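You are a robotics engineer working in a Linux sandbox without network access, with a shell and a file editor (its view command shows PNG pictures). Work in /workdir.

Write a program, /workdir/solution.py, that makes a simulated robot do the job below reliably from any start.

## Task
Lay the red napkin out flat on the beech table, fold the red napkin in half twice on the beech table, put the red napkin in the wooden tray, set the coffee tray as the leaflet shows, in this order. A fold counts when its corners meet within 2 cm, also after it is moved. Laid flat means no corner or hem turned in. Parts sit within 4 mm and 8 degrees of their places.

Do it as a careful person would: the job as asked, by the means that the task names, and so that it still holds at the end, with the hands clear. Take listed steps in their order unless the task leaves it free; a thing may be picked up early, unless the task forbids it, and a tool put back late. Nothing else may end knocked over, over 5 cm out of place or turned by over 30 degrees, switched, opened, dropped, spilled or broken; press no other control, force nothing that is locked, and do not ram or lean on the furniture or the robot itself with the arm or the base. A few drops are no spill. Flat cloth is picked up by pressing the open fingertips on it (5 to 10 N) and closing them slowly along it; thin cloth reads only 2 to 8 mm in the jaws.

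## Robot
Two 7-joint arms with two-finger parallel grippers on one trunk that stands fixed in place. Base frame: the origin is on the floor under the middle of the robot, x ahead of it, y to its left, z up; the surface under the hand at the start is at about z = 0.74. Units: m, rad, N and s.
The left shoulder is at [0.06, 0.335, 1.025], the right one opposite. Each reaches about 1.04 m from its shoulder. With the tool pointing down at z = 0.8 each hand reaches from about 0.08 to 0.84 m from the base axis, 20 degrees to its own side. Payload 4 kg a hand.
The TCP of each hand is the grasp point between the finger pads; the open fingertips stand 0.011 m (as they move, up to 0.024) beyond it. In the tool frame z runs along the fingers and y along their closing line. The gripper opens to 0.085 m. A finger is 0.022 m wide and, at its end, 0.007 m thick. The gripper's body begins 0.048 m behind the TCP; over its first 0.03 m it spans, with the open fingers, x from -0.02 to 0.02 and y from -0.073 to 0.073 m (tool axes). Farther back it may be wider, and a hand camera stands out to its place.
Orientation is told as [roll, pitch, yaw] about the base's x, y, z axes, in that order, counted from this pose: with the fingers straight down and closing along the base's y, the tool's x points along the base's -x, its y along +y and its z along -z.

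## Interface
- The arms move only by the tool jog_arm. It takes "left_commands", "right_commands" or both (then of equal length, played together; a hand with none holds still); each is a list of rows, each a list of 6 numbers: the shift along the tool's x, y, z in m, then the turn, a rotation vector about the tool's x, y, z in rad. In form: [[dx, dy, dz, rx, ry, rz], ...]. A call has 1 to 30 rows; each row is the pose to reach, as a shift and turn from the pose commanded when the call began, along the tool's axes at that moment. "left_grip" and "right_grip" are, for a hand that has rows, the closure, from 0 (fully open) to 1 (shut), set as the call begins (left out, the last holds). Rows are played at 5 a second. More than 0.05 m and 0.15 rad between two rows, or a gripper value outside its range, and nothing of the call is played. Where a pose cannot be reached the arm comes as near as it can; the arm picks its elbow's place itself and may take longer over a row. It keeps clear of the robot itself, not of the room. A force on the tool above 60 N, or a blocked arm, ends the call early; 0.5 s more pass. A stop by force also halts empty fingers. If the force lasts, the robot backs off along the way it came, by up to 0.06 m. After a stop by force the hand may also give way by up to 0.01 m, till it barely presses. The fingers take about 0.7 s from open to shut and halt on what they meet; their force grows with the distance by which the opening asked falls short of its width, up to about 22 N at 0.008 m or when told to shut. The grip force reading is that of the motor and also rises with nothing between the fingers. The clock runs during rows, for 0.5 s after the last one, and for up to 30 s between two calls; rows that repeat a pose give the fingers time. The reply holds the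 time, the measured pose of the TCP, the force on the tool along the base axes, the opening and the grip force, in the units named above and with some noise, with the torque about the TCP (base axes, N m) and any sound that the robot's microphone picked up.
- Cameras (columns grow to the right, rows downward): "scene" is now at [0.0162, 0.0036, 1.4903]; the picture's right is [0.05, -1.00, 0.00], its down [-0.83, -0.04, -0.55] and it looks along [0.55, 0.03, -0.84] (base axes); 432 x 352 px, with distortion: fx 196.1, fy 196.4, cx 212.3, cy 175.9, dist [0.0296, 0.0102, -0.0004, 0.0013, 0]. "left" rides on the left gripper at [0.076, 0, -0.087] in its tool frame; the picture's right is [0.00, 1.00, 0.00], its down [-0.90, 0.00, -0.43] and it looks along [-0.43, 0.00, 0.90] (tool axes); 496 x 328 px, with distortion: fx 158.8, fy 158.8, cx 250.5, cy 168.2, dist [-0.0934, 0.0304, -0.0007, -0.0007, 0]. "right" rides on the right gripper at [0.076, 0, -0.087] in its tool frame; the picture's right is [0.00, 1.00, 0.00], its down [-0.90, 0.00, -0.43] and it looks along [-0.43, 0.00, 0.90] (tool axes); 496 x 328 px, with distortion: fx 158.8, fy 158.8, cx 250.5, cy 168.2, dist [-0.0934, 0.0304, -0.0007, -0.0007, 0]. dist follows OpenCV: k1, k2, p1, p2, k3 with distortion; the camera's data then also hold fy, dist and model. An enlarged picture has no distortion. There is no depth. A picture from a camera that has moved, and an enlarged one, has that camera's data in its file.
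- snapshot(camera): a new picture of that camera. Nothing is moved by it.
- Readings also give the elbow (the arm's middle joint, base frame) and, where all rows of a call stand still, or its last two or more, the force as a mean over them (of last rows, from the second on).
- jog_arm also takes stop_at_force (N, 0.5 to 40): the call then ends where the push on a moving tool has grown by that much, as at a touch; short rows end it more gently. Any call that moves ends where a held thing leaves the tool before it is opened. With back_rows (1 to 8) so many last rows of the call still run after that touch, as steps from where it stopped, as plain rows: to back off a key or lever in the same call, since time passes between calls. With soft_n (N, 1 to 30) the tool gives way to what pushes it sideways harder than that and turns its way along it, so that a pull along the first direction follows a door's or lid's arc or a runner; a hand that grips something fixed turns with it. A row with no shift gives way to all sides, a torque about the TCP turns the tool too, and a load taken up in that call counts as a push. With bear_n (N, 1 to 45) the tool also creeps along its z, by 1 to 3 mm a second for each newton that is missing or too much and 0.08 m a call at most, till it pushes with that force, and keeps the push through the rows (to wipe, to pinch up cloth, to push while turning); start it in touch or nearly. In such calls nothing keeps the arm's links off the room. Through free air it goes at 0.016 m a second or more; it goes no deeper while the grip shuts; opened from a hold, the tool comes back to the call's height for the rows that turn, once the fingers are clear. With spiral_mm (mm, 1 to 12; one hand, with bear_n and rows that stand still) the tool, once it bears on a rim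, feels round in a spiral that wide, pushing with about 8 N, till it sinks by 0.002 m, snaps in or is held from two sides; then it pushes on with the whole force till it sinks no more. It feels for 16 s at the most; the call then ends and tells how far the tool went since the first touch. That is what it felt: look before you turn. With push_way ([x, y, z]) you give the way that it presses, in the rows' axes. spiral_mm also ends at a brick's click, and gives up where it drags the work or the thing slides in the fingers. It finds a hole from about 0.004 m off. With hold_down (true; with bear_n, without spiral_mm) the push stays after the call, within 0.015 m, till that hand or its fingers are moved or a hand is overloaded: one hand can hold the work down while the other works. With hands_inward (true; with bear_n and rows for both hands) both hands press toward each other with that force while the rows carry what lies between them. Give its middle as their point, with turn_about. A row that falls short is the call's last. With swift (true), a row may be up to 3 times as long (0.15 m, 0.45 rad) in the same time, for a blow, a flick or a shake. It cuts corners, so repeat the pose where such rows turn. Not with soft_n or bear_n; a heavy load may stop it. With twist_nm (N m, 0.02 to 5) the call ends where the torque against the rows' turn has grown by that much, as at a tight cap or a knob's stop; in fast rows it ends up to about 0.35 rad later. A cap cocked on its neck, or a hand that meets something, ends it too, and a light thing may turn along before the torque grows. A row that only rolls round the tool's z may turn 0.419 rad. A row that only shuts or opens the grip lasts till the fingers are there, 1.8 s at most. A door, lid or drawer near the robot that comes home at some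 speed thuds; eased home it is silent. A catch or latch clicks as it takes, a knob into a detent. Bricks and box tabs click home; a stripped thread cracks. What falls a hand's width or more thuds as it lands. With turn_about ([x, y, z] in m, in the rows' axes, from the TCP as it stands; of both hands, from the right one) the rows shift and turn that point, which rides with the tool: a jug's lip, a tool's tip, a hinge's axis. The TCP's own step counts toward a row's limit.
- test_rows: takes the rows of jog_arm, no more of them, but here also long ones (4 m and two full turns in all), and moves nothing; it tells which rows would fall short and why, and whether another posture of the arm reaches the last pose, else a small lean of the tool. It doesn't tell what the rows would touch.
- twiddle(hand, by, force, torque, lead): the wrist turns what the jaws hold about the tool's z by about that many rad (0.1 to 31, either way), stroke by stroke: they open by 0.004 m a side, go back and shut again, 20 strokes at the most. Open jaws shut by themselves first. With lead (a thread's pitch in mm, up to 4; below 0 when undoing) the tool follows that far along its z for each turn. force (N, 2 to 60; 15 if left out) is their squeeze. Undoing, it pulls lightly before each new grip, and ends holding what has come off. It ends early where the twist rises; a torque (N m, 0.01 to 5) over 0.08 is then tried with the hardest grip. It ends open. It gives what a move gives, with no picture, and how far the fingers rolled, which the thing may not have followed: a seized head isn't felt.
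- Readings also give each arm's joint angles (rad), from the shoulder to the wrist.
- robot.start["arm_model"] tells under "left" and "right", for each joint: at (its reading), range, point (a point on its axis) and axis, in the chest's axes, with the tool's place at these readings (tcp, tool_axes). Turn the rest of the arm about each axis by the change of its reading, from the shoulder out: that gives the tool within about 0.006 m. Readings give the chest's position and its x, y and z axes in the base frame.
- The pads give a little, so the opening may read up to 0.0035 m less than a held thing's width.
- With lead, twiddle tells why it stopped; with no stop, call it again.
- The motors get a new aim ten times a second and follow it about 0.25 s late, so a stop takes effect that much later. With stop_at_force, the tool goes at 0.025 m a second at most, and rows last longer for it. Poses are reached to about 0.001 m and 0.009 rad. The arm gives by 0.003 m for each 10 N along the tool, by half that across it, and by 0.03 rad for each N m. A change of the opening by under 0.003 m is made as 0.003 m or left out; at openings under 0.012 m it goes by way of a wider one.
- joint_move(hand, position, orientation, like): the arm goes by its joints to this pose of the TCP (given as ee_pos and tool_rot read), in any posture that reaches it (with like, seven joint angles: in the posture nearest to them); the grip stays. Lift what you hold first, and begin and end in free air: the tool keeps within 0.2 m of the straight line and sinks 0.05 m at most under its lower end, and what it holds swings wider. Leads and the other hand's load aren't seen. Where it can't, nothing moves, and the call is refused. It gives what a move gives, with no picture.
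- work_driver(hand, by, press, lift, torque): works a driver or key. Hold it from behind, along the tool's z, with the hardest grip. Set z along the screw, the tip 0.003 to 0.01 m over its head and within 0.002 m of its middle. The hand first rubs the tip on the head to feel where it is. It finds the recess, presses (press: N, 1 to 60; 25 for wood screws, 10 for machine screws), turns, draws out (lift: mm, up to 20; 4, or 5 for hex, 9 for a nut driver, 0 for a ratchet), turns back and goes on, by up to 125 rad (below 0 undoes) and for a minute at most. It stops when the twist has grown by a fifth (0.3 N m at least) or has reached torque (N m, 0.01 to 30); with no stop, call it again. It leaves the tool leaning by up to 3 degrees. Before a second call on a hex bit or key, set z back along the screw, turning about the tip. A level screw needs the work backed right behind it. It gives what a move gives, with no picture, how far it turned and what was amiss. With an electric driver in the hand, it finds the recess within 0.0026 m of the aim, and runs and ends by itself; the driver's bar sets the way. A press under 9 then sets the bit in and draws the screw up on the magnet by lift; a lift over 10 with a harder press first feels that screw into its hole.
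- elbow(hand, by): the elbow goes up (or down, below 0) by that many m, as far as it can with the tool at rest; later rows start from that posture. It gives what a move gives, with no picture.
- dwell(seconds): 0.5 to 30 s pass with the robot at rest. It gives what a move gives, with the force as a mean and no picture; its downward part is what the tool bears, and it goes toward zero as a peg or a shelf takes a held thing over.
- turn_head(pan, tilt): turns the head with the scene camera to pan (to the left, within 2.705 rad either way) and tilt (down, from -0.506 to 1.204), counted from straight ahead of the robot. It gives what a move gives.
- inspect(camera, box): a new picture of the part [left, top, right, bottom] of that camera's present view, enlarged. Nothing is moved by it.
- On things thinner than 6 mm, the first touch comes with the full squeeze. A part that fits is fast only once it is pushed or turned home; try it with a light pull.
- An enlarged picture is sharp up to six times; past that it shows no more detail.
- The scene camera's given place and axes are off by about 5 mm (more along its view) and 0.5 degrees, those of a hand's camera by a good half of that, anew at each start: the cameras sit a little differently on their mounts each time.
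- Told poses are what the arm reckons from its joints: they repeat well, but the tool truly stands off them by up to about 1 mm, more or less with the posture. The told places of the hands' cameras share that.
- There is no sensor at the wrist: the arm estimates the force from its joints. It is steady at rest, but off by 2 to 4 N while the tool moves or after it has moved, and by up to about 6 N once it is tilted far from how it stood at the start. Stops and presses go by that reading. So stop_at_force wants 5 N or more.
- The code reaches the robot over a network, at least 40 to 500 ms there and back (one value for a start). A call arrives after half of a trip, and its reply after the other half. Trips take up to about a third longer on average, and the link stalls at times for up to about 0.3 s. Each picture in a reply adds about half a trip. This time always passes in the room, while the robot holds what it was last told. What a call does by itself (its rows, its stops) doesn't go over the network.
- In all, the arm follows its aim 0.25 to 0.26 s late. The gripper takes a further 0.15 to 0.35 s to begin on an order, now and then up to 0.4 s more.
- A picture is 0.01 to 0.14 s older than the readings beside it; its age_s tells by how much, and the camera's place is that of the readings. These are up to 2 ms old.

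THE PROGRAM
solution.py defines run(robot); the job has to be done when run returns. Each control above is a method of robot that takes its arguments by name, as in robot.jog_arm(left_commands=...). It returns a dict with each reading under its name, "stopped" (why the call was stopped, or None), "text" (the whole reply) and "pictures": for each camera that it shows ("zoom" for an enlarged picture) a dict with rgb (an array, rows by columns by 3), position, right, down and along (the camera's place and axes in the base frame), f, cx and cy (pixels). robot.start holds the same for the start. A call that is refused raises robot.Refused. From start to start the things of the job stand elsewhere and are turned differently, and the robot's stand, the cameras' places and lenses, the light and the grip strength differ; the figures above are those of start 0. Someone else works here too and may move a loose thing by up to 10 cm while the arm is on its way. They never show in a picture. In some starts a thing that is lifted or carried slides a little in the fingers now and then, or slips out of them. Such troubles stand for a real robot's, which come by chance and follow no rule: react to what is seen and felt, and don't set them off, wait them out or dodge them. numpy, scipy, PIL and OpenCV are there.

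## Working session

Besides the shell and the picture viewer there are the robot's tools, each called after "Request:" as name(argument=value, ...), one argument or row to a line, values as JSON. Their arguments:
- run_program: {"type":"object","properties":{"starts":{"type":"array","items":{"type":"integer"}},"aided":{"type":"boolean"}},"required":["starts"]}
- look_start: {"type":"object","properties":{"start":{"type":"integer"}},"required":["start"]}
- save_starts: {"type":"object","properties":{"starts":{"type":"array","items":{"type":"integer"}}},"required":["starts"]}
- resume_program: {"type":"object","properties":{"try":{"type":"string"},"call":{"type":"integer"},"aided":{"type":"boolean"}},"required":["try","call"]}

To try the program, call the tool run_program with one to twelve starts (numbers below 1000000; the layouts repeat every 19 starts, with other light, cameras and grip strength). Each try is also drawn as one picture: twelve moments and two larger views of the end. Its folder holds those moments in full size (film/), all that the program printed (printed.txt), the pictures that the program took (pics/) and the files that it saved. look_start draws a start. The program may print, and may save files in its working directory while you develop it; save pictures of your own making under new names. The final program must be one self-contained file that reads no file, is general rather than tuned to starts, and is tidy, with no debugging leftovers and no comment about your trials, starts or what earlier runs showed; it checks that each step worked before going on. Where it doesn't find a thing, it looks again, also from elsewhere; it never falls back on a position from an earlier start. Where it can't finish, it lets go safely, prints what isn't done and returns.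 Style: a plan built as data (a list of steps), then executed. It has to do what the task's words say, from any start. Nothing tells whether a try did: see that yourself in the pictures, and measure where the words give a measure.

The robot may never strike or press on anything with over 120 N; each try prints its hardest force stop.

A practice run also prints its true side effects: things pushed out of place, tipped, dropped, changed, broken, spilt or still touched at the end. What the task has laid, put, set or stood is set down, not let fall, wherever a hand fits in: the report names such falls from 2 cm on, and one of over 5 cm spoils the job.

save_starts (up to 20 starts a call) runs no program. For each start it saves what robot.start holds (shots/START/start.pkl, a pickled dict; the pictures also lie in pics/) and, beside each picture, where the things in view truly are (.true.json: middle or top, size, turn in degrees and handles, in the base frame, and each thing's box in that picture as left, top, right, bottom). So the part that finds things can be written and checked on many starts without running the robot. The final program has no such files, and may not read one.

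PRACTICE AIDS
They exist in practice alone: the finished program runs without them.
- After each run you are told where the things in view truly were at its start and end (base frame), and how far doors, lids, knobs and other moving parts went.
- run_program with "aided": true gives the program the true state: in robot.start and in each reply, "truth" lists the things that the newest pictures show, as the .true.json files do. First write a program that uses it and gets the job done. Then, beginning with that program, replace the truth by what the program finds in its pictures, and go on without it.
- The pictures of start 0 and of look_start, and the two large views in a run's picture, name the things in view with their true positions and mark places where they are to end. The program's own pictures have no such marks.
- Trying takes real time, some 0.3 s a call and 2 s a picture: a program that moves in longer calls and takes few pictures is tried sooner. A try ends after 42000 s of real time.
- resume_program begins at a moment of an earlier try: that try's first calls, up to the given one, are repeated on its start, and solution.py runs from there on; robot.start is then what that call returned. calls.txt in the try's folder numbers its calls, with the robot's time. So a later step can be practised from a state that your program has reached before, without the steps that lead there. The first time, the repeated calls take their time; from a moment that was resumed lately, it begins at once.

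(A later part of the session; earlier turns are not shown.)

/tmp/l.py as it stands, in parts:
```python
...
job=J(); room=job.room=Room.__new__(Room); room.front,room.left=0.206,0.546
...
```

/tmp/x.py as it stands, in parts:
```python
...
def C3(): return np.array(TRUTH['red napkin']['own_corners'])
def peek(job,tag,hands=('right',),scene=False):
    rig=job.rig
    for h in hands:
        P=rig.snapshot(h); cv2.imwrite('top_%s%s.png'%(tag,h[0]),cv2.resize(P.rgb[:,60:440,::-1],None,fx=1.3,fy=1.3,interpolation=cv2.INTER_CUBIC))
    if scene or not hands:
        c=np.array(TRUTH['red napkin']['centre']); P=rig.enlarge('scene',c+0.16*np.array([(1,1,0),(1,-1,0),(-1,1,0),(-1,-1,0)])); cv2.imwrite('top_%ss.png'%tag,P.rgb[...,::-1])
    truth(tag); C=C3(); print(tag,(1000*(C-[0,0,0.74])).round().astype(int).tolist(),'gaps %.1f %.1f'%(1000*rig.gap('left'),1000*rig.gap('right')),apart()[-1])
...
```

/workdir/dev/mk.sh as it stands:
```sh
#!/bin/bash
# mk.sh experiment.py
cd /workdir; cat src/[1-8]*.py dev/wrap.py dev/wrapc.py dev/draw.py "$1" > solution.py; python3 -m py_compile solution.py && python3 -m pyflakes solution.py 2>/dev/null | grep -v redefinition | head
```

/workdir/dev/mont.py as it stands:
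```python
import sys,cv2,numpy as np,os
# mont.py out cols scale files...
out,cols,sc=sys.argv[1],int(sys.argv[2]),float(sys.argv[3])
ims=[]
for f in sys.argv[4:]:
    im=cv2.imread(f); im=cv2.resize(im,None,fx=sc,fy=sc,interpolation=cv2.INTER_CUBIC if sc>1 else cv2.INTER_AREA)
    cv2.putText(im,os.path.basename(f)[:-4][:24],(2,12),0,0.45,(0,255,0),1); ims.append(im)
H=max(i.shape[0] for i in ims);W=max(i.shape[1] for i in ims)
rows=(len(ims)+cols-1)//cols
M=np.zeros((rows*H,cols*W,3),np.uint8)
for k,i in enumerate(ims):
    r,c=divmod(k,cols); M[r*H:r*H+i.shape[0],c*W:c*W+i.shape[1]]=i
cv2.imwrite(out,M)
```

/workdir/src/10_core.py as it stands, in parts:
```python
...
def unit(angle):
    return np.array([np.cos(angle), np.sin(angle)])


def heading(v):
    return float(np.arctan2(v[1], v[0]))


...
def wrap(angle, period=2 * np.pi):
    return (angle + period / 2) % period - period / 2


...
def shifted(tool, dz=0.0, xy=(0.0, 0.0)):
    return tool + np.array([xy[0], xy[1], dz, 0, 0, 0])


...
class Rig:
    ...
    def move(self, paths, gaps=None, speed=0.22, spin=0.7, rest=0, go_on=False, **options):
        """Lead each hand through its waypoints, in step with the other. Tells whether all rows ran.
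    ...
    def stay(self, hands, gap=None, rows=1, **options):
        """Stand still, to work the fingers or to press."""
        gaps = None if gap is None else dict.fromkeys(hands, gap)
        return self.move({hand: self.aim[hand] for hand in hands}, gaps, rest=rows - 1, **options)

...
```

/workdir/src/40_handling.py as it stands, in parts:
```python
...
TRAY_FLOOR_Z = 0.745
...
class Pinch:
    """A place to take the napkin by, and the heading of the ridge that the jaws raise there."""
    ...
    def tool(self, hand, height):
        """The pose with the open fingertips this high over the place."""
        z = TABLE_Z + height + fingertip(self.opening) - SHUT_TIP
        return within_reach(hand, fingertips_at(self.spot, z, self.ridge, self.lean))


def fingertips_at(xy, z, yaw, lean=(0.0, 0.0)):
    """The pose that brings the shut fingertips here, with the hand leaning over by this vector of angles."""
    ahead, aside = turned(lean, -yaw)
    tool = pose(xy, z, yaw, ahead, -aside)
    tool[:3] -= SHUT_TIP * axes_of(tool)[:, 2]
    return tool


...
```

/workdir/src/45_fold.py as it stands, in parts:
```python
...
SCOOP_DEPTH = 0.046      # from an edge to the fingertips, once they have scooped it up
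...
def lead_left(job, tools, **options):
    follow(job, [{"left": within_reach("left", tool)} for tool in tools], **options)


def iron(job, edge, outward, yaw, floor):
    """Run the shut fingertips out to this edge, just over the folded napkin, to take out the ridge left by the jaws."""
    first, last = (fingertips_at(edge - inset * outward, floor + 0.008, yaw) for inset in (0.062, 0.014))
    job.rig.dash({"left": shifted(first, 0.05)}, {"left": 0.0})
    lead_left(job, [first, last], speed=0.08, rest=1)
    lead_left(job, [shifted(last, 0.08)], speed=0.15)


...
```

View /tmp/m.png

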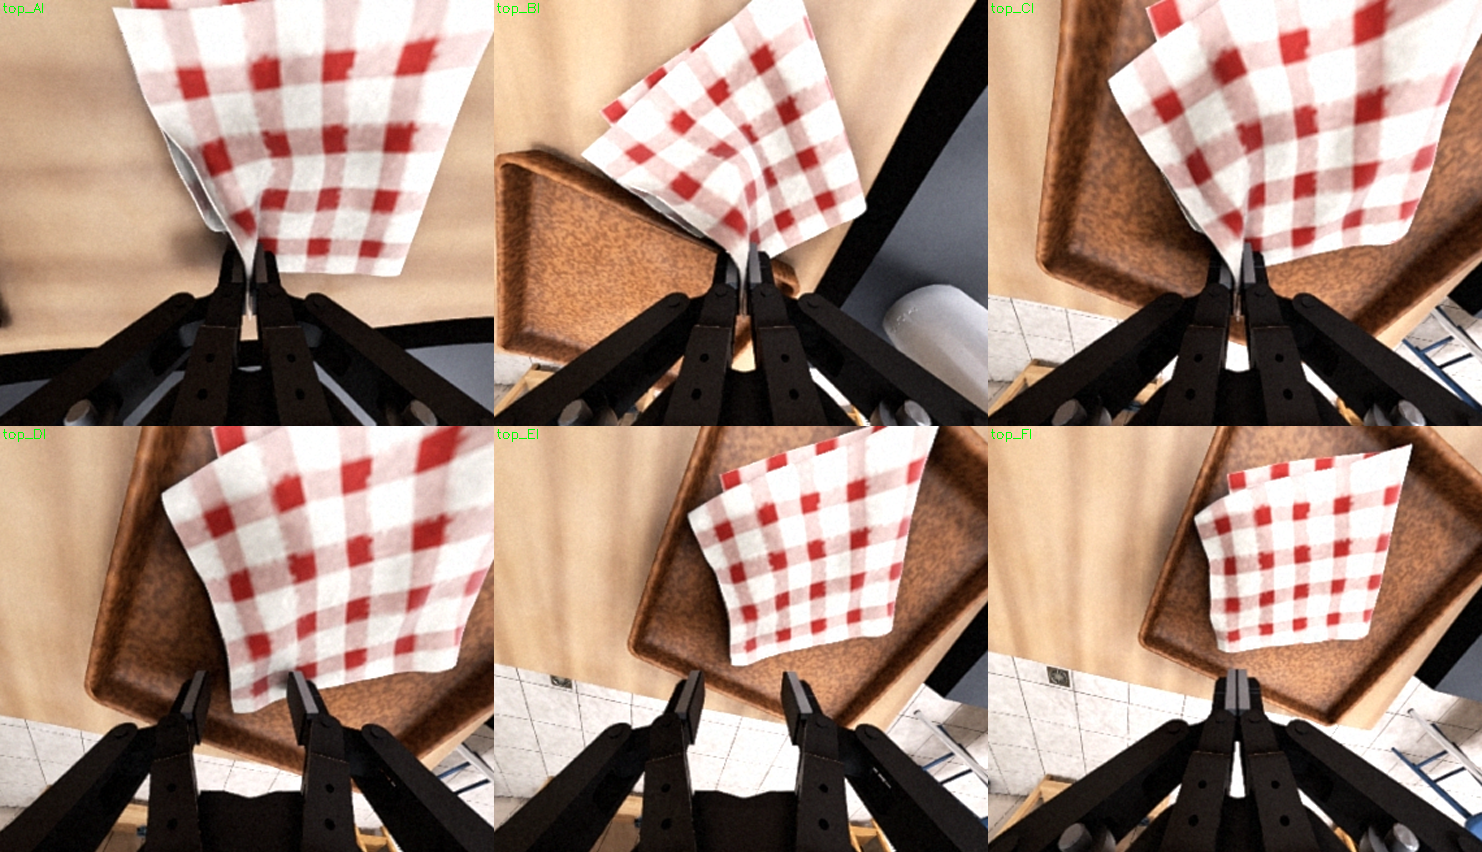

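```bash
cd /workdir; python3 dev/mont.py /tmp/m.png 4 0.8 runs/020_start33/top_T*.png runs/021_start33/top_T{1l,2l,4l,5l}.png 2>&1 | tail -1; ls runs/021_start33; cat runs/024_start33/printed.txt; grep bear runs/024_start33/log.txt | cut -c1-150
```

```text
calls.txt
film
film.png
log.txt
pics
printed.txt
solution.py
top_T1l.png
top_T2l.png
top_T3l.png
top_T4l.png
top_T5l.png
top_T6l.png
Aa [[283, 128, 8], [285, 138, 3], [283, 154, 2], [283, 153, 1]] gaps 0.0 20.1 25
Ab [[283, 128, 8], [285, 138, 3], [283, 154, 2], [283, 153, 1]] gaps 0.0 20.1 25
Ba [[284, 141, 6], [287, 148, 5], [285, 164, 3], [285, 162, 1]] gaps 0.0 20.1 23
Bb [[285, 140, 8], [287, 148, 3], [285, 164, 2], [286, 162, 1]] gaps 0.0 20.1 23
Ca [[285, 140, 8], [287, 148, 3], [285, 164, 2], [286, 162, 1]] gaps 0.0 20.1 23
Cb [[285, 140, 8], [287, 148, 3], [285, 164, 2], [286, 162, 1]] gaps 0.0 20.1 23
#4 jog_ 8 {'bear_n': 5} t 177.9  L [.352,.108,.769] [0,0,-3.14] F[-2.0,0,2.0] gap 0.0 q[.7,.6,0,2.1,0,.4,-.6]
#10 jog_ 7 {'bear_n': 5} t 184.4  L [.31,.112,.767] [0,0,-3.14] F[-1.0,-1.0,4.0] gap 0.0 q[.7,.6,0,2.2,0,.3,-.7]
#16 jog_ 7 {'bear_n': 5} t 190.4  L [.351,.088,.77] [0,0,3.14] F[1.0,1.0,1.0] gap 0.0 q[.7,.6,0,2.1,0,.4,-.6]
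```

View /tmp/m.png

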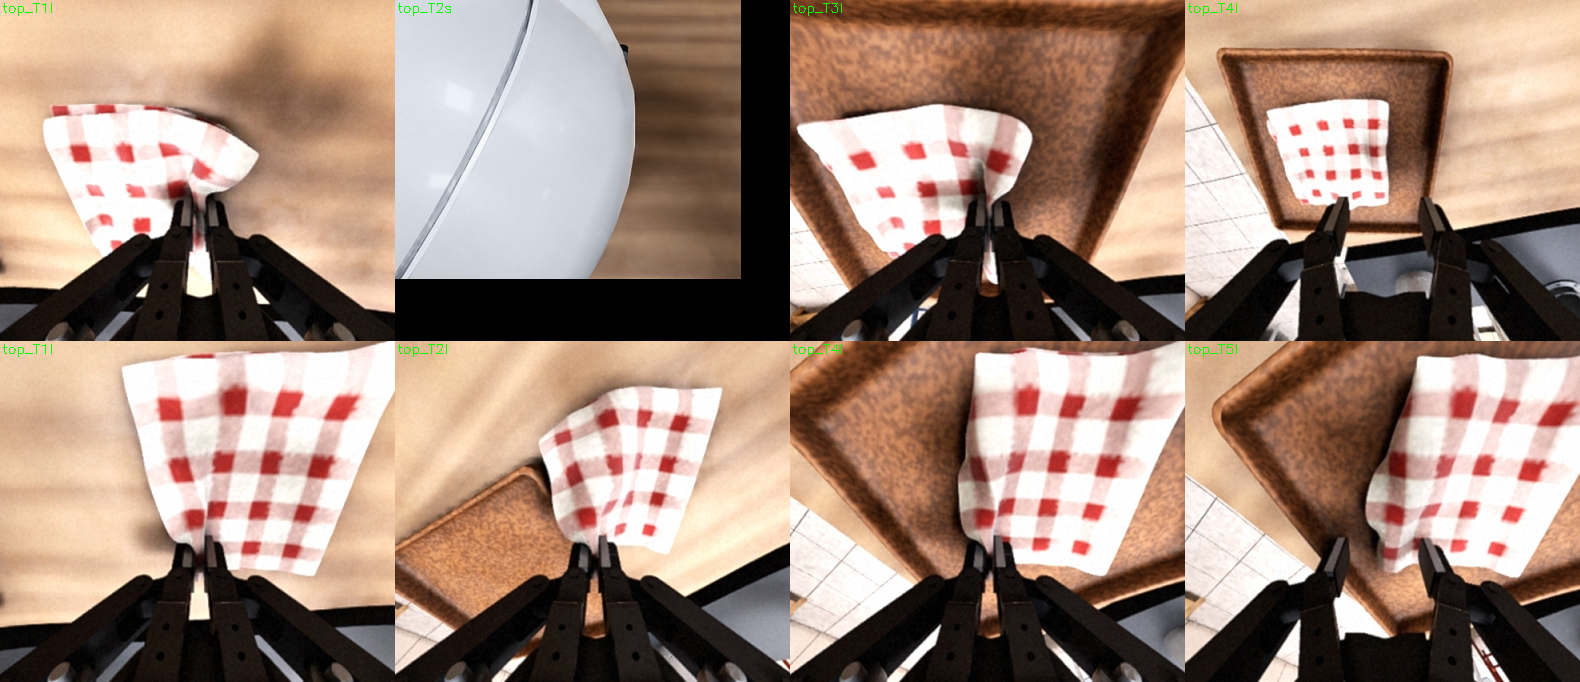

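```bash
cd /workdir; sed -n '121,125p' runs/028_start33/calls.txt; cat > dev/x1.py <<'EOF'
def scoop2(job,edge,outward,lean,force,depth=0.046):
    rig=job.rig; op=depth+0.008
    pinch = Pinch(edge - (depth - op / 2) * outward, np.pi + wrap(heading(outward) + np.pi / 2, np.pi), op, lean * outward)
    rig.move({"left": pinch.tool("left", 0.03)},{'left':op}, speed=0.2)
    rig.move({"left": pinch.tool("left", 0.004)}, speed=0.08)
    rig.stay(["left"], rows=6, bear_n=force)
    for gap in op * np.array([2, 1, 0]) / 3:
        rig.move({"left": shifted(rig.aim["left"], xy=-op / 6 * outward)}, {"left": gap}, speed=0.02, bear_n=force)
    return pinch.spot - op / 2 * outward
def body(job):
    rig=job.rig; h='left'; rig.aim[h][5]=3.12
    tray=job.room.things['wooden tray']; tray.centre=np.array([0.375,0.388]); line=unit(np.pi/2-0.02)
    tips=scoop2(job,np.array([0.2964,0.159]),line,LEAN,FORCE); peek(job,'A',(h,))
    straight = heading(tray.centre - tips)
    travel = straight + np.clip(wrap(tray.yaw + np.pi / 4 - straight, np.pi / 2), -0.25, 0.35)
    end, yaw = tray.centre + 0.055 * unit(travel + 0.15), travel + np.pi / 4
    path = [fingertips_at(tips + 0.03 * line, 0.78, heading(line) + np.pi / 2 - 0.15)]
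    path += [fingertips_at(end - back * unit(travel), z, yaw)
             for back, z in ((0.2, 0.79), (0.1, 0.79), (0.04, 0.775), (0.0, TRAY_FLOOR_Z + 0.011))]
    lead_left(job, path, speed=0.1, spin=0.5, rest=1); peek(job,'C',(h,))
    outward = unit(yaw - np.pi / 2)
    for gap in (0.016, 0.032, 0.048):
        rig.move({"left": shifted(rig.aim["left"], xy=0.008 * outward)}, {"left": gap}, speed=0.025, go_on=True)
    rig.move({"left": shifted(rig.aim["left"], 0.06)}, speed=0.12, go_on=True); peek(job,'E',(h,))
    iron(job, end + SCOOP_DEPTH * outward, outward, yaw, TRAY_FLOOR_Z); peek(job,'F',(h,))
    print('along',((C3()[:,:2]-end)@outward*1000).round())
LEAN,FORCE=0.035,10
EOF
cat dev/x0.py dev/x1.py > /tmp/x.py; dev/mk.sh /tmp/x.py
```

```text
121 190.4 s inspect
122 193.8 s jog_arm
123 193.8 s snapshot
124 195.4 s jog_arm
125 196.8 s jog_arm
```

Request:
resume_program(
  try="028_start33",
  call=123,
  aided=true,
)

```text
start 33: the program ran to its end; ended at 218 s after 19 calls; force stops 0; side effects: guest basket was pushed out of place; picture: runs/030_start33/film.png
truly, at the start (base frame, m): red napkin middle [0.363, -0.114, 0.758], its own corners [[0.373, -0.104, 0.741], [0.487, -0.116, 0.742], [0.338, -0.164, 0.773], [0.219, -0.091, 0.741]], 27% lying open; beech table top [0.6, -0.07, 0.74], turned -90.0 degrees; wooden tray inside top [0.376, 0.291, 0.745], turned -103.0 degrees; copper coffee tray middle [0.303, -0.367, 0.745], turned -84.0 degrees; coffee saucer middle [0.543, -0.323, 0.754], turned -75.0 degrees; small water tumbler middle [0.443, -0.32, 0.78], turned -75.0 degrees; brass sweet dish middle [0.468, -0.398, 0.757], turned -75.0 degrees; lemon cologne bottle middle [0.502, -0.451, 0.784], turned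 -75.0 degrees; guest cup middle [0.618, -0.442, 0.772], turned -17.0 degrees; domed dish lid middle [0.498, -0.513, 0.767], turned -75.0 degrees; crockery tray middle [0.526, -0.402, 0.744], turned -75.0 degrees; coffee tray leaflet middle [0.737, -0.135, 0.873], turned -81.0 degrees; wooden tray middle [0.376, 0.291, 0.754], turned -103.0 degrees
truly, at the end (base frame, m): red napkin middle [0.38, 0.379, 0.748], its own corners [[0.441, 0.464, 0.748], [0.426, 0.445, 0.746], [0.423, 0.457, 0.747], [0.423, 0.456, 0.746]], 27% lying open; beech table top [0.6, -0.07, 0.74], turned -90.0 degrees; wooden tray inside top [0.375, 0.388, 0.745], turned -103.0 degrees; copper coffee tray middle [0.303, -0.367, 0.745], turned -84.0 degrees; coffee saucer middle [0.543, -0.323, 0.754], turned -75.0 degrees; small water tumbler middle [0.443, -0.32, 0.78], turned -75.0 degrees; brass sweet dish middle [0.468, -0.398, 0.757], turned -75.0 degrees; lemon cologne bottle middle [0.502, -0.451, 0.784], turned -75.0 degrees; guest cup middle [0.618, -0.442, 0.772], turned -17.0 degrees; domed dish lid middle [0.498, -0.513, 0.767], turned -75.0 degrees; wooden tray middle [0.375, 0.388, 0.754], turned -103.0 degrees; crockery tray middle [0.526, -0.402, 0.744], turned -75.0 degrees
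A [[284, 112, 31], [300, 113, 12], [283, 114, 6], [285, 114, 1]] gaps 4.3 85.1 17
C [[392, 452, 43], [399, 431, 26], [395, 452, 18], [395, 449, 12]] gaps 4.0 85.1 22
E [[419, 461, 24], [420, 444, 9], [417, 456, 8], [416, 455, 6]] gaps 47.9 85.1 17
F [[441, 464, 8], [426, 445, 6], [423, 457, 7], [423, 456, 6]] gaps 0.0 85.1 24
along [50. 31. 31. 31.]
```

```bash
cd /workdir; grep jog runs/030_start33/log.txt | head -7 | cut -c1-130; python3 dev/mont.py /tmp/m.png 4 0.8 runs/030_start33/top_*.png
```

```text
#2 jog_ 2 {'left_grip': 0.36} t 194.9  L [.297,.14,.79] [.04,0,3.12] F[1.0,0,.0] gap 0.0545 q[.7,.5,0,2.3,-.2,.3,-.5]
#3 jog_ 2 {} t 195.9  L [.297,.141,.764] [.04,0,3.12] F[-1.0,1.0,-.0] gap 0.0545 q[.6,.6,0,2.4,-.2,.2,-.4]
#4 jog_ 6 {'bear_n': 10} t 197.6  L [.297,.14,.761] [.04,0,3.11] F[0,2.0,9.0] gap 0.0554 q[.6,.6,0,2.4,-.2,.2,-.4]
#5 jog_ 3 {'bear_n': 10,'left_grip': 0.58} t 198.8  L [.297,.131,.764] [.05,.01,3.12] F[1.0,2.0,13.0] gap 0.0373 q[.7,.6,0,2.3,-.2
#6 jog_ 3 {'bear_n': 10,'left_grip': 0.79} t 200.4  L [.297,.121,.766] [.05,0,3.12] F[0,0,15.0] gap 0.0191 q[.7,.6,0,2.3,-.2,.2,-.
#7 jog_ 3 {'bear_n': 10,'left_grip': 1.0} t 202.1  L [.297,.113,.767] [.04,.01,3.12] F[2.0,2.0,10.0] gap 0.0043 q[.7,.6,0,2.3,-.2,
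#9 jog_ 28 {} t 208.3  L [.397,.439,.779] [0,0,1.82] F[-1.0,2.0,4.0] gap 0.004 q[-.5,.6,-.3,2.1,.4,.4,1.2]
```

```bash
cd /workdir; ls; wc -l src/*.py dev/*.py; cat src/10_core.py
```

```text
__pycache__
dev
old
pics
runs
shots
solution.py
src
src_v1
start0
   347 src/10_core.py
   127 src/20_room.py
   198 src/30_clothvis.py
   114 src/35_job.py
   159 src/40_handling.py
   277 src/42_flatten.py
   173 src/45_fold.py
   234 src/50_partvis.py
   334 src/55_coffee.py
    81 dev/base.py
    42 dev/cal.py
     9 dev/cs.py
    25 dev/cyc.py
    14 dev/draw.py
   120 dev/e2.py
    10 dev/e3.py
    45 dev/e4.py
    88 dev/e5.py
    80 dev/e6.py
    73 dev/e7.py
    78 dev/e8body.py
    10 dev/ec.py
    40 dev/fg.py
    24 dev/ik.py
     8 dev/k.py
    31 dev/k2.py
    27 dev/lk.py
     4 dev/m.py
    68 dev/mock.py
    13 dev/mont.py
    19 dev/n1.py
    13 dev/near.py
    28 dev/pb.py
    24 dev/puck.py
    32 dev/rg.py
    21 dev/t.py
    24 dev/tg.py
    15 dev/tops.py
    11 dev/tp.py
    12 dev/tp2.py
     8 dev/tp3.py
    28 dev/vis.py
    77 dev/wrap.py
    51 dev/wrapc.py
    22 dev/x0.py
    27 dev/x1.py
    18 dev/zs.py
  3283 total
"""Flatten, fold and put away the napkin, then set the coffee tray as its leaflet shows."""
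import copy
import itertools
import re

import cv2
import numpy as np
from scipy import ndimage
from scipy.optimize import least_squares
from scipy.spatial.transform import Rotation

HANDS = ("left", "right")
SIDE = {"left": 1.0, "right": -1.0}
TABLE_Z = 0.74
FULL_GAP = 0.085
WRIST_BACK = 0.31        # from the TCP to the wrist's bend
WRIST_NEAREST = 0.262    # the elbow folds no further than this wrist-to-shoulder distance
WRIST_FARTHEST = 0.69
POSTURE = [-0.3, 0.58, -0.8, 1.45, 0.45, 1.35, 1.9]         # the joints of either arm over the table
POSTURE_PLAY = [1.3, 0.58, 1.25, 1.5, 1.5, 1.3, np.inf]
FINGERS_DOWN = np.diag([-1.0, 1.0, -1.0])
# An open finger's end and its inner edge as the hand's camera sees them: from, to, and the way off the finger.
FINGER_EDGES = [((0.011, 0.0437, 0.008), (0.011, 0.0477, 0.008), (0, 0, 1)),
                ((-0.011, 0.0427, -0.014), (-0.011, 0.0427, 0.004), (0, -1, 0))]


class StepFailed(Exception):
    """A step that could not be brought off."""


# ---------------------------------------------------------------- geometry

def unit(angle):
    return np.array([np.cos(angle), np.sin(angle)])


def heading(v):
    return float(np.arctan2(v[1], v[0]))


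def length(v):
    return np.linalg.norm(v, axis=-1)


def direction(v):
    return np.asarray(v, float) / length(v)


def turned(v, angle):
    c, s = np.cos(angle), np.sin(angle)
    return np.asarray(v, float) @ np.array([[c, s], [-s, c]])


def wrap(angle, period=2 * np.pi):
    return (angle + period / 2) % period - period / 2


def at_height(xy, z):
    xy = np.asarray(xy, float)
    return np.concatenate([xy, np.broadcast_to(z, xy.shape[:-1])[..., None]], axis=-1)


def pose(xy, z, yaw, pitch=0.0, roll=0.0):
    """A tool pose. The yaw is not wrapped: it also tells which way the wrist is wound."""
    return np.array([xy[0], xy[1], z, roll, pitch, yaw], float)


def axes_of(tool):
    """The tool's x, y and z axes, as a matrix's columns."""
    (cr, cp, cy), (sr, sp, sy) = np.cos(tool[3:]).tolist(), np.sin(tool[3:]).tolist()
    return np.array([[-cy * cp, cy * sp * sr - sy * cr, -cy * sp * cr - sy * sr],
                     [-sy * cp, sy * sp * sr + cy * cr, cy * sr - sy * sp * cr],
                     [sp, cp * sr, -cp * cr]])


def pose_from(position, axes, near_yaw):
    angles = Rotation.from_matrix(axes @ FINGERS_DOWN).as_euler("xyz")
    return np.array([*position, *angles[:2], near_yaw + wrap(angles[2] - near_yaw)])


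def shifted(tool, dz=0.0, xy=(0.0, 0.0)):
    return tool + np.array([xy[0], xy[1], dz, 0, 0, 0])


def fingertip(gap):
    """How far the fingertips stand beyond the TCP at this opening."""
    return float(np.interp(gap, [0, 0.03, 0.05, 0.07, FULL_GAP], [0.0245, 0.0235, 0.0215, 0.0165, 0.011]))


def wrist_of(tool):
    return tool[:3] - WRIST_BACK * axes_of(tool)[:, 2]


def wrist_reach(hand, tool):
    """Distance from the shoulder to the wrist."""
    return float(length(wrist_of(tool) - [0.06, 0.335 * SIDE[hand], 1.025]))


def middle_yaw(hand, xy):
    """The tool's yaw that leaves the last joint most room, with the wrist over this place."""
    bearing = np.arctan2(SIDE[hand] * xy[1] - 0.335, xy[0] - 0.06)
    return SIDE[hand] * (2.75 + max(1.1 * bearing, -0.9))


def yaw_allowed(hand, tool):
    """Whether the last joint stays clear of its ends."""
    return abs(tool[5] - middle_yaw(hand, wrist_of(tool))) < 2.45 + 0.5 * abs(tool[3])


def beyond_reach(hand, tool):
    reach = wrist_reach(hand, tool)
    return max(WRIST_NEAREST - reach, reach - WRIST_FARTHEST, 0.0)


def leaned_into_reach(hand, tool):
    """The pose, pitched about the jaws' closing line as little as the arm's reach asks for."""
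    if not beyond_reach(hand, tool):
        return tool.copy()
    options = [tool + np.array([0, 0, 0, 0, lean, 0]) for lean in sorted(np.linspace(-0.3, 0.3, 21), key=abs)]
    return min(options, key=lambda option: beyond_reach(hand, option))


def lattice(moves, reach):
    """All sums of the moves, each taken from -reach to reach times."""
    counts = np.indices([2 * reach + 1] * len(moves)).reshape(len(moves), -1).T - reach
    return counts @ moves


# ---------------------------------------------------------------- pictures

class Picture:
    """A camera picture and its projection."""

    def __init__(self, data):
        self.rgb = data["rgb"]
        self.position = np.array(data["position"], float)
        self.axes = np.array([data["right"], data["down"], data["along"]], float)
        self.focal = np.array([data["f"], data.get("fy", data["f"])], float)
        self.centre = np.array([data["cx"], data["cy"]], float)
        self.dist = data.get("dist")

    def corrected(self, error):
        """The picture with its camera shifted and turned by this much, along the camera's own axes."""
        picture = copy.copy(self)
        picture.position = self.position + error[:3] @ self.axes
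        picture.axes = Rotation.from_rotvec(error[3:]).as_matrix().T @ self.axes
        return picture

    def project(self, points):
        local = (np.asarray(points, float) - self.position) @ self.axes.T
        depth = np.maximum(local[..., 2], 1e-3)
        x, y = local[..., 0] / depth, local[..., 1] / depth
        if self.dist is not None:
            k1, k2, p1, p2, k3 = self.dist
            r = x * x + y * y
            gain = 1 + r * (k1 + r * (k2 + r * k3))
            x, y = (x * gain + 2 * p1 * x * y + p2 * (r + 2 * x * x),
                    y * gain + p1 * (r + 2 * y * y) + 2 * p2 * x * y)
        return np.stack([x, y], axis=-1) * self.focal + self.centre

    def holds(self, pixels):
        rows, columns = self.rgb.shape[:2]
        return np.all((pixels >= 0) & (pixels <= [columns - 1, rows - 1]), axis=-1)


def sample(image, pixels):
    """The image, interpolated at an array of (column, row) places."""
    flat = np.asarray(pixels, np.float32).reshape(-1, 2)
    grid = np.concatenate([flat, np.zeros((-len(flat) % 1024, 2), np.float32)]).reshape(-1, 1024, 2)
    values = cv2.remap(image, grid, None, cv2.INTER_LINEAR, borderMode=cv2.BORDER_REPLICATE)
    return values.reshape(-1, *image.shape[2:])[:len(flat)].reshape(np.shape(pixels)[:-1] + image.shape[2:])


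class TopView:
    """A picture redrawn as a map of a level plane: x runs up it and y to its left."""

    def __init__(self, picture, low, high, step=0.001, z=TABLE_Z + 0.002):
        self.high, self.step = np.array(high, float), step
        rows, columns = np.round((self.high - low) / step).astype(int)
        self.xy = self.place(np.stack(np.meshgrid(np.arange(columns), np.arange(rows)), axis=-1))
        pixels = picture.project(at_height(self.xy, z))
        self.seen = picture.holds(pixels)
        self.rgb = cv2.GaussianBlur(sample(picture.rgb, pixels).astype(np.float32), (0, 0), 0.7) + 4
        self.red = np.log(self.rgb[..., 0] / self.rgb[..., 1])
        self.yellow = np.log(self.rgb[..., 1] / self.rgb[..., 2])

    def place(self, pixels):
        return self.high - np.asarray(pixels, float)[..., ::-1] * self.step

    def pixel(self, xy):
        return ((self.high - xy) / self.step)[..., ::-1]

    def at(self, image, xy):
        return sample(image.astype(np.float32), self.pixel(xy))


def correlation(a, b):
    a, b = np.ravel(a) - np.mean(a), np.ravel(b) - np.mean(b)
    return float(a @ b / (length(a) * length(b) + 1e-9))


# ---------------------------------------------------------------- the robot

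class Rig:
    """The arms and cameras, worked by absolute poses in the base frame."""

    def __init__(self, robot):
        self.robot = robot
        self.reply = robot.start
        self.aim = {hand: pose((0, 0), 0, 0) for hand in HANDS}
        self.resync()
        self.lens = {}
        self.camera_error = {name: np.zeros(6) for name in (*HANDS, "scene")}

    def resync(self):
        for hand in HANDS:
            angles = self.reply[hand + "_joint angles"]
            bearing = np.arctan2(SIDE[hand] * self.reply[hand + "_ee_pos"][1] - 0.335,
                                 self.reply[hand + "_ee_pos"][0] - 0.06)
            self.aim[hand][5] = SIDE[hand] * (2.9 + 1.1 * bearing - angles[6])
            self.aim[hand] = self.measured(hand)

    def measured(self, hand):
        tool = np.array(list(self.reply[hand + "_ee_pos"]) + list(self.reply[hand + "_tool_rot"]), float)
        tool[5] = self.aim[hand][5] + wrap(tool[5] - self.aim[hand][5])
        return tool

    def gap(self, hand):
        return self.reply[hand + "_finger_gap"]

    def force(self, hand):
        return np.array(self.reply[hand + "_contact_force"])

    def move(self, paths, gaps=None, speed=0.22, spin=0.7, rest=0, go_on=False, **options):
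        """Lead each hand through its waypoints, in step with the other. Tells whether all rows ran.

        With go_on, the move is carried on if a held thing leaves a hand on the way.
        """
        paths = {hand: np.atleast_2d(path) for hand, path in paths.items()}
        rows = {hand: [self.aim[hand]] for hand in paths}
        for leg in range(len(next(iter(paths.values())))):
            steps = {hand: paths[hand][leg] - rows[hand][-1] for hand in paths}
            seconds = max(max(length(d[:3]) / speed, length(d[3:]) / spin) for d in steps.values())
            count = max(1, int(np.ceil(5 * seconds - 1e-6)))
            for hand in paths:
                rows[hand] += [rows[hand][-1] + steps[hand] * (i + 1) / count for i in range(count)]
        rows = {hand: np.array(r[1:] + r[-1:] * rest) for hand, r in rows.items()}
        if speed > 0.24 or spin > 0.72:
            options["swift"] = True
        while len(next(iter(rows.values()))):
            count = min(self._rows_that_fit(hand, r) for hand, r in rows.items())
            if not self._play({hand: r[:count] for hand, r in rows.items()}, gaps or {}, options):
                lost = re.search(r"row (\d+).*left the tool", self.reply["stopped"] or "")
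                if not (lost and go_on):
                    return False
                left_over = {hand: r[min(int(lost[1]), len(r) - 1):] for hand, r in rows.items()}
                return self.move(left_over, None, speed, spin, go_on=True, **options)
            rows, gaps = {hand: r[count:] for hand, r in rows.items()}, None
        return True

    def _rows_that_fit(self, hand, rows):
        too_far = np.flatnonzero(length(rows[:30, 3:] - self.aim[hand][3:]) > 3.0)
        return too_far[0] if len(too_far) else min(30, len(rows))

    def _play(self, rows, gaps, options):
        call = dict(options)
        for hand, tools in rows.items():
            origin, frame = self.aim[hand][:3], axes_of(self.aim[hand])
            call[hand + "_commands"] = [
                [*map(float, (tool[:3] - origin) @ frame),
                 *map(float, Rotation.from_matrix(frame.T @ axes_of(tool)).as_rotvec())] for tool in tools]
            if hand in gaps:
                call[hand + "_grip"] = float(np.clip(1 - gaps[hand] / FULL_GAP, 0, 1))
        self.reply = self.robot.jog_arm(**call)
        cut_short = bool(self.reply["stopped"]) or "out of reach" in self.reply["text"]
        for hand, tools in rows.items():
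            self.aim[hand] = tools[-1].copy()
            off = self.measured(hand) - self.aim[hand]
            if cut_short or "bear_n" in options or length(off[:3]) > 0.004 or length(off[3:]) > 0.03:
                self.aim[hand] = self.measured(hand)
        return not cut_short

    def dash(self, paths, gaps=None):
        """A quick move of empty hands through free air."""
        return self.move(paths, gaps, speed=0.5, spin=2.0, rest=1, go_on=True)

    def stay(self, hands, gap=None, rows=1, **options):
        """Stand still, to work the fingers or to press."""
        gaps = None if gap is None else dict.fromkeys(hands, gap)
        return self.move({hand: self.aim[hand] for hand in hands}, gaps, rest=rows - 1, **options)

    def wound_up(self, hand):
        """Whether the arm has strayed into a posture that leaves its joints little room."""
        return np.any(np.abs(np.subtract(self.reply[hand + "_joint angles"], POSTURE)) > POSTURE_PLAY)

    def repose(self, hand, tool):
        """Go by the joints to this pose, in the arm's usual posture. Tells whether there was a way."""
        try:
            self.reply = self.robot.joint_move(hand=hand, position=[float(v) for v in tool[:3]],
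                                               orientation=[float(wrap(v)) for v in tool[3:]], like=POSTURE)
        except self.robot.Refused:
            return False
        self.resync()
        return True

    def snapshot(self, camera):
        picture = Picture(self.robot.snapshot(camera=camera)["pictures"][camera]).corrected(self.camera_error[camera])
        self.lens[camera] = picture, self._mount(camera)
        return picture

    def _mount(self, camera):
        tool = self.measured(camera) if camera in HANDS else np.zeros(6)
        return tool[:3], axes_of(tool)

    def enlarge(self, camera, points):
        """An enlarged picture that holds these points."""
        if camera not in self.lens:
            self.snapshot(camera)
        lens, (origin_then, axes_then) = self.lens[camera]
        origin, axes = self._mount(camera)
        pixels = lens.project(origin_then + (points - origin) @ axes @ axes_then.T)
        size = np.array(lens.rgb.shape[1::-1])
        low = np.clip(np.floor(pixels.min(axis=0)) - 2, 0, size - 20)
        high = np.clip(np.ceil(pixels.max(axis=0)) + 2, low + 20, size)
        reply = self.robot.inspect(camera=camera, box=[int(v) for v in (*low, *high)])
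        return Picture(reply["pictures"]["zoom"]).corrected(self.camera_error[camera])

    def gauge_by_fingers(self, hand):
        """Learn how a hand's camera sits on its mount from where it shows the open fingers' edges."""
        picture, tool = self.snapshot(hand), self.measured(hand)
        red = np.log(cv2.GaussianBlur(picture.rgb[..., 0].astype(np.float32), (0, 0), 0.6) + 40)
        edges = [(np.linspace(first, last, 6) * (1, side, 1), 0.0008 * np.array(outward) * (1, side, 1))
                 for first, last, outward in FINGER_EDGES for side in (1, -1)]
        inner, outer = (tool[:3] + np.concatenate([points + sense * outward for points, outward in edges]) @ axes_of(tool).T
                        for sense in (-1, 1))
        error = np.zeros(3)
        for step, reach in ((0.001, 12), (0.00025, 4)):
            errors = error + lattice(np.eye(3) * step, reach)
            dark, light = (sample(red, picture.project(points - (errors @ picture.axes)[:, None]))
                           for points in (inner, outer))
            scores = np.sqrt(np.maximum(light - dark, 0)).mean(axis=1)
            error = errors[np.argmax(scores)]
        if scores.max() > 0.5 and length(error[:2]) < 0.008:
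            self.camera_error[hand][:3] += error

    def level_head(self):
        self.reply = self.robot.turn_head(pan=0.0, tilt=1.0)
```

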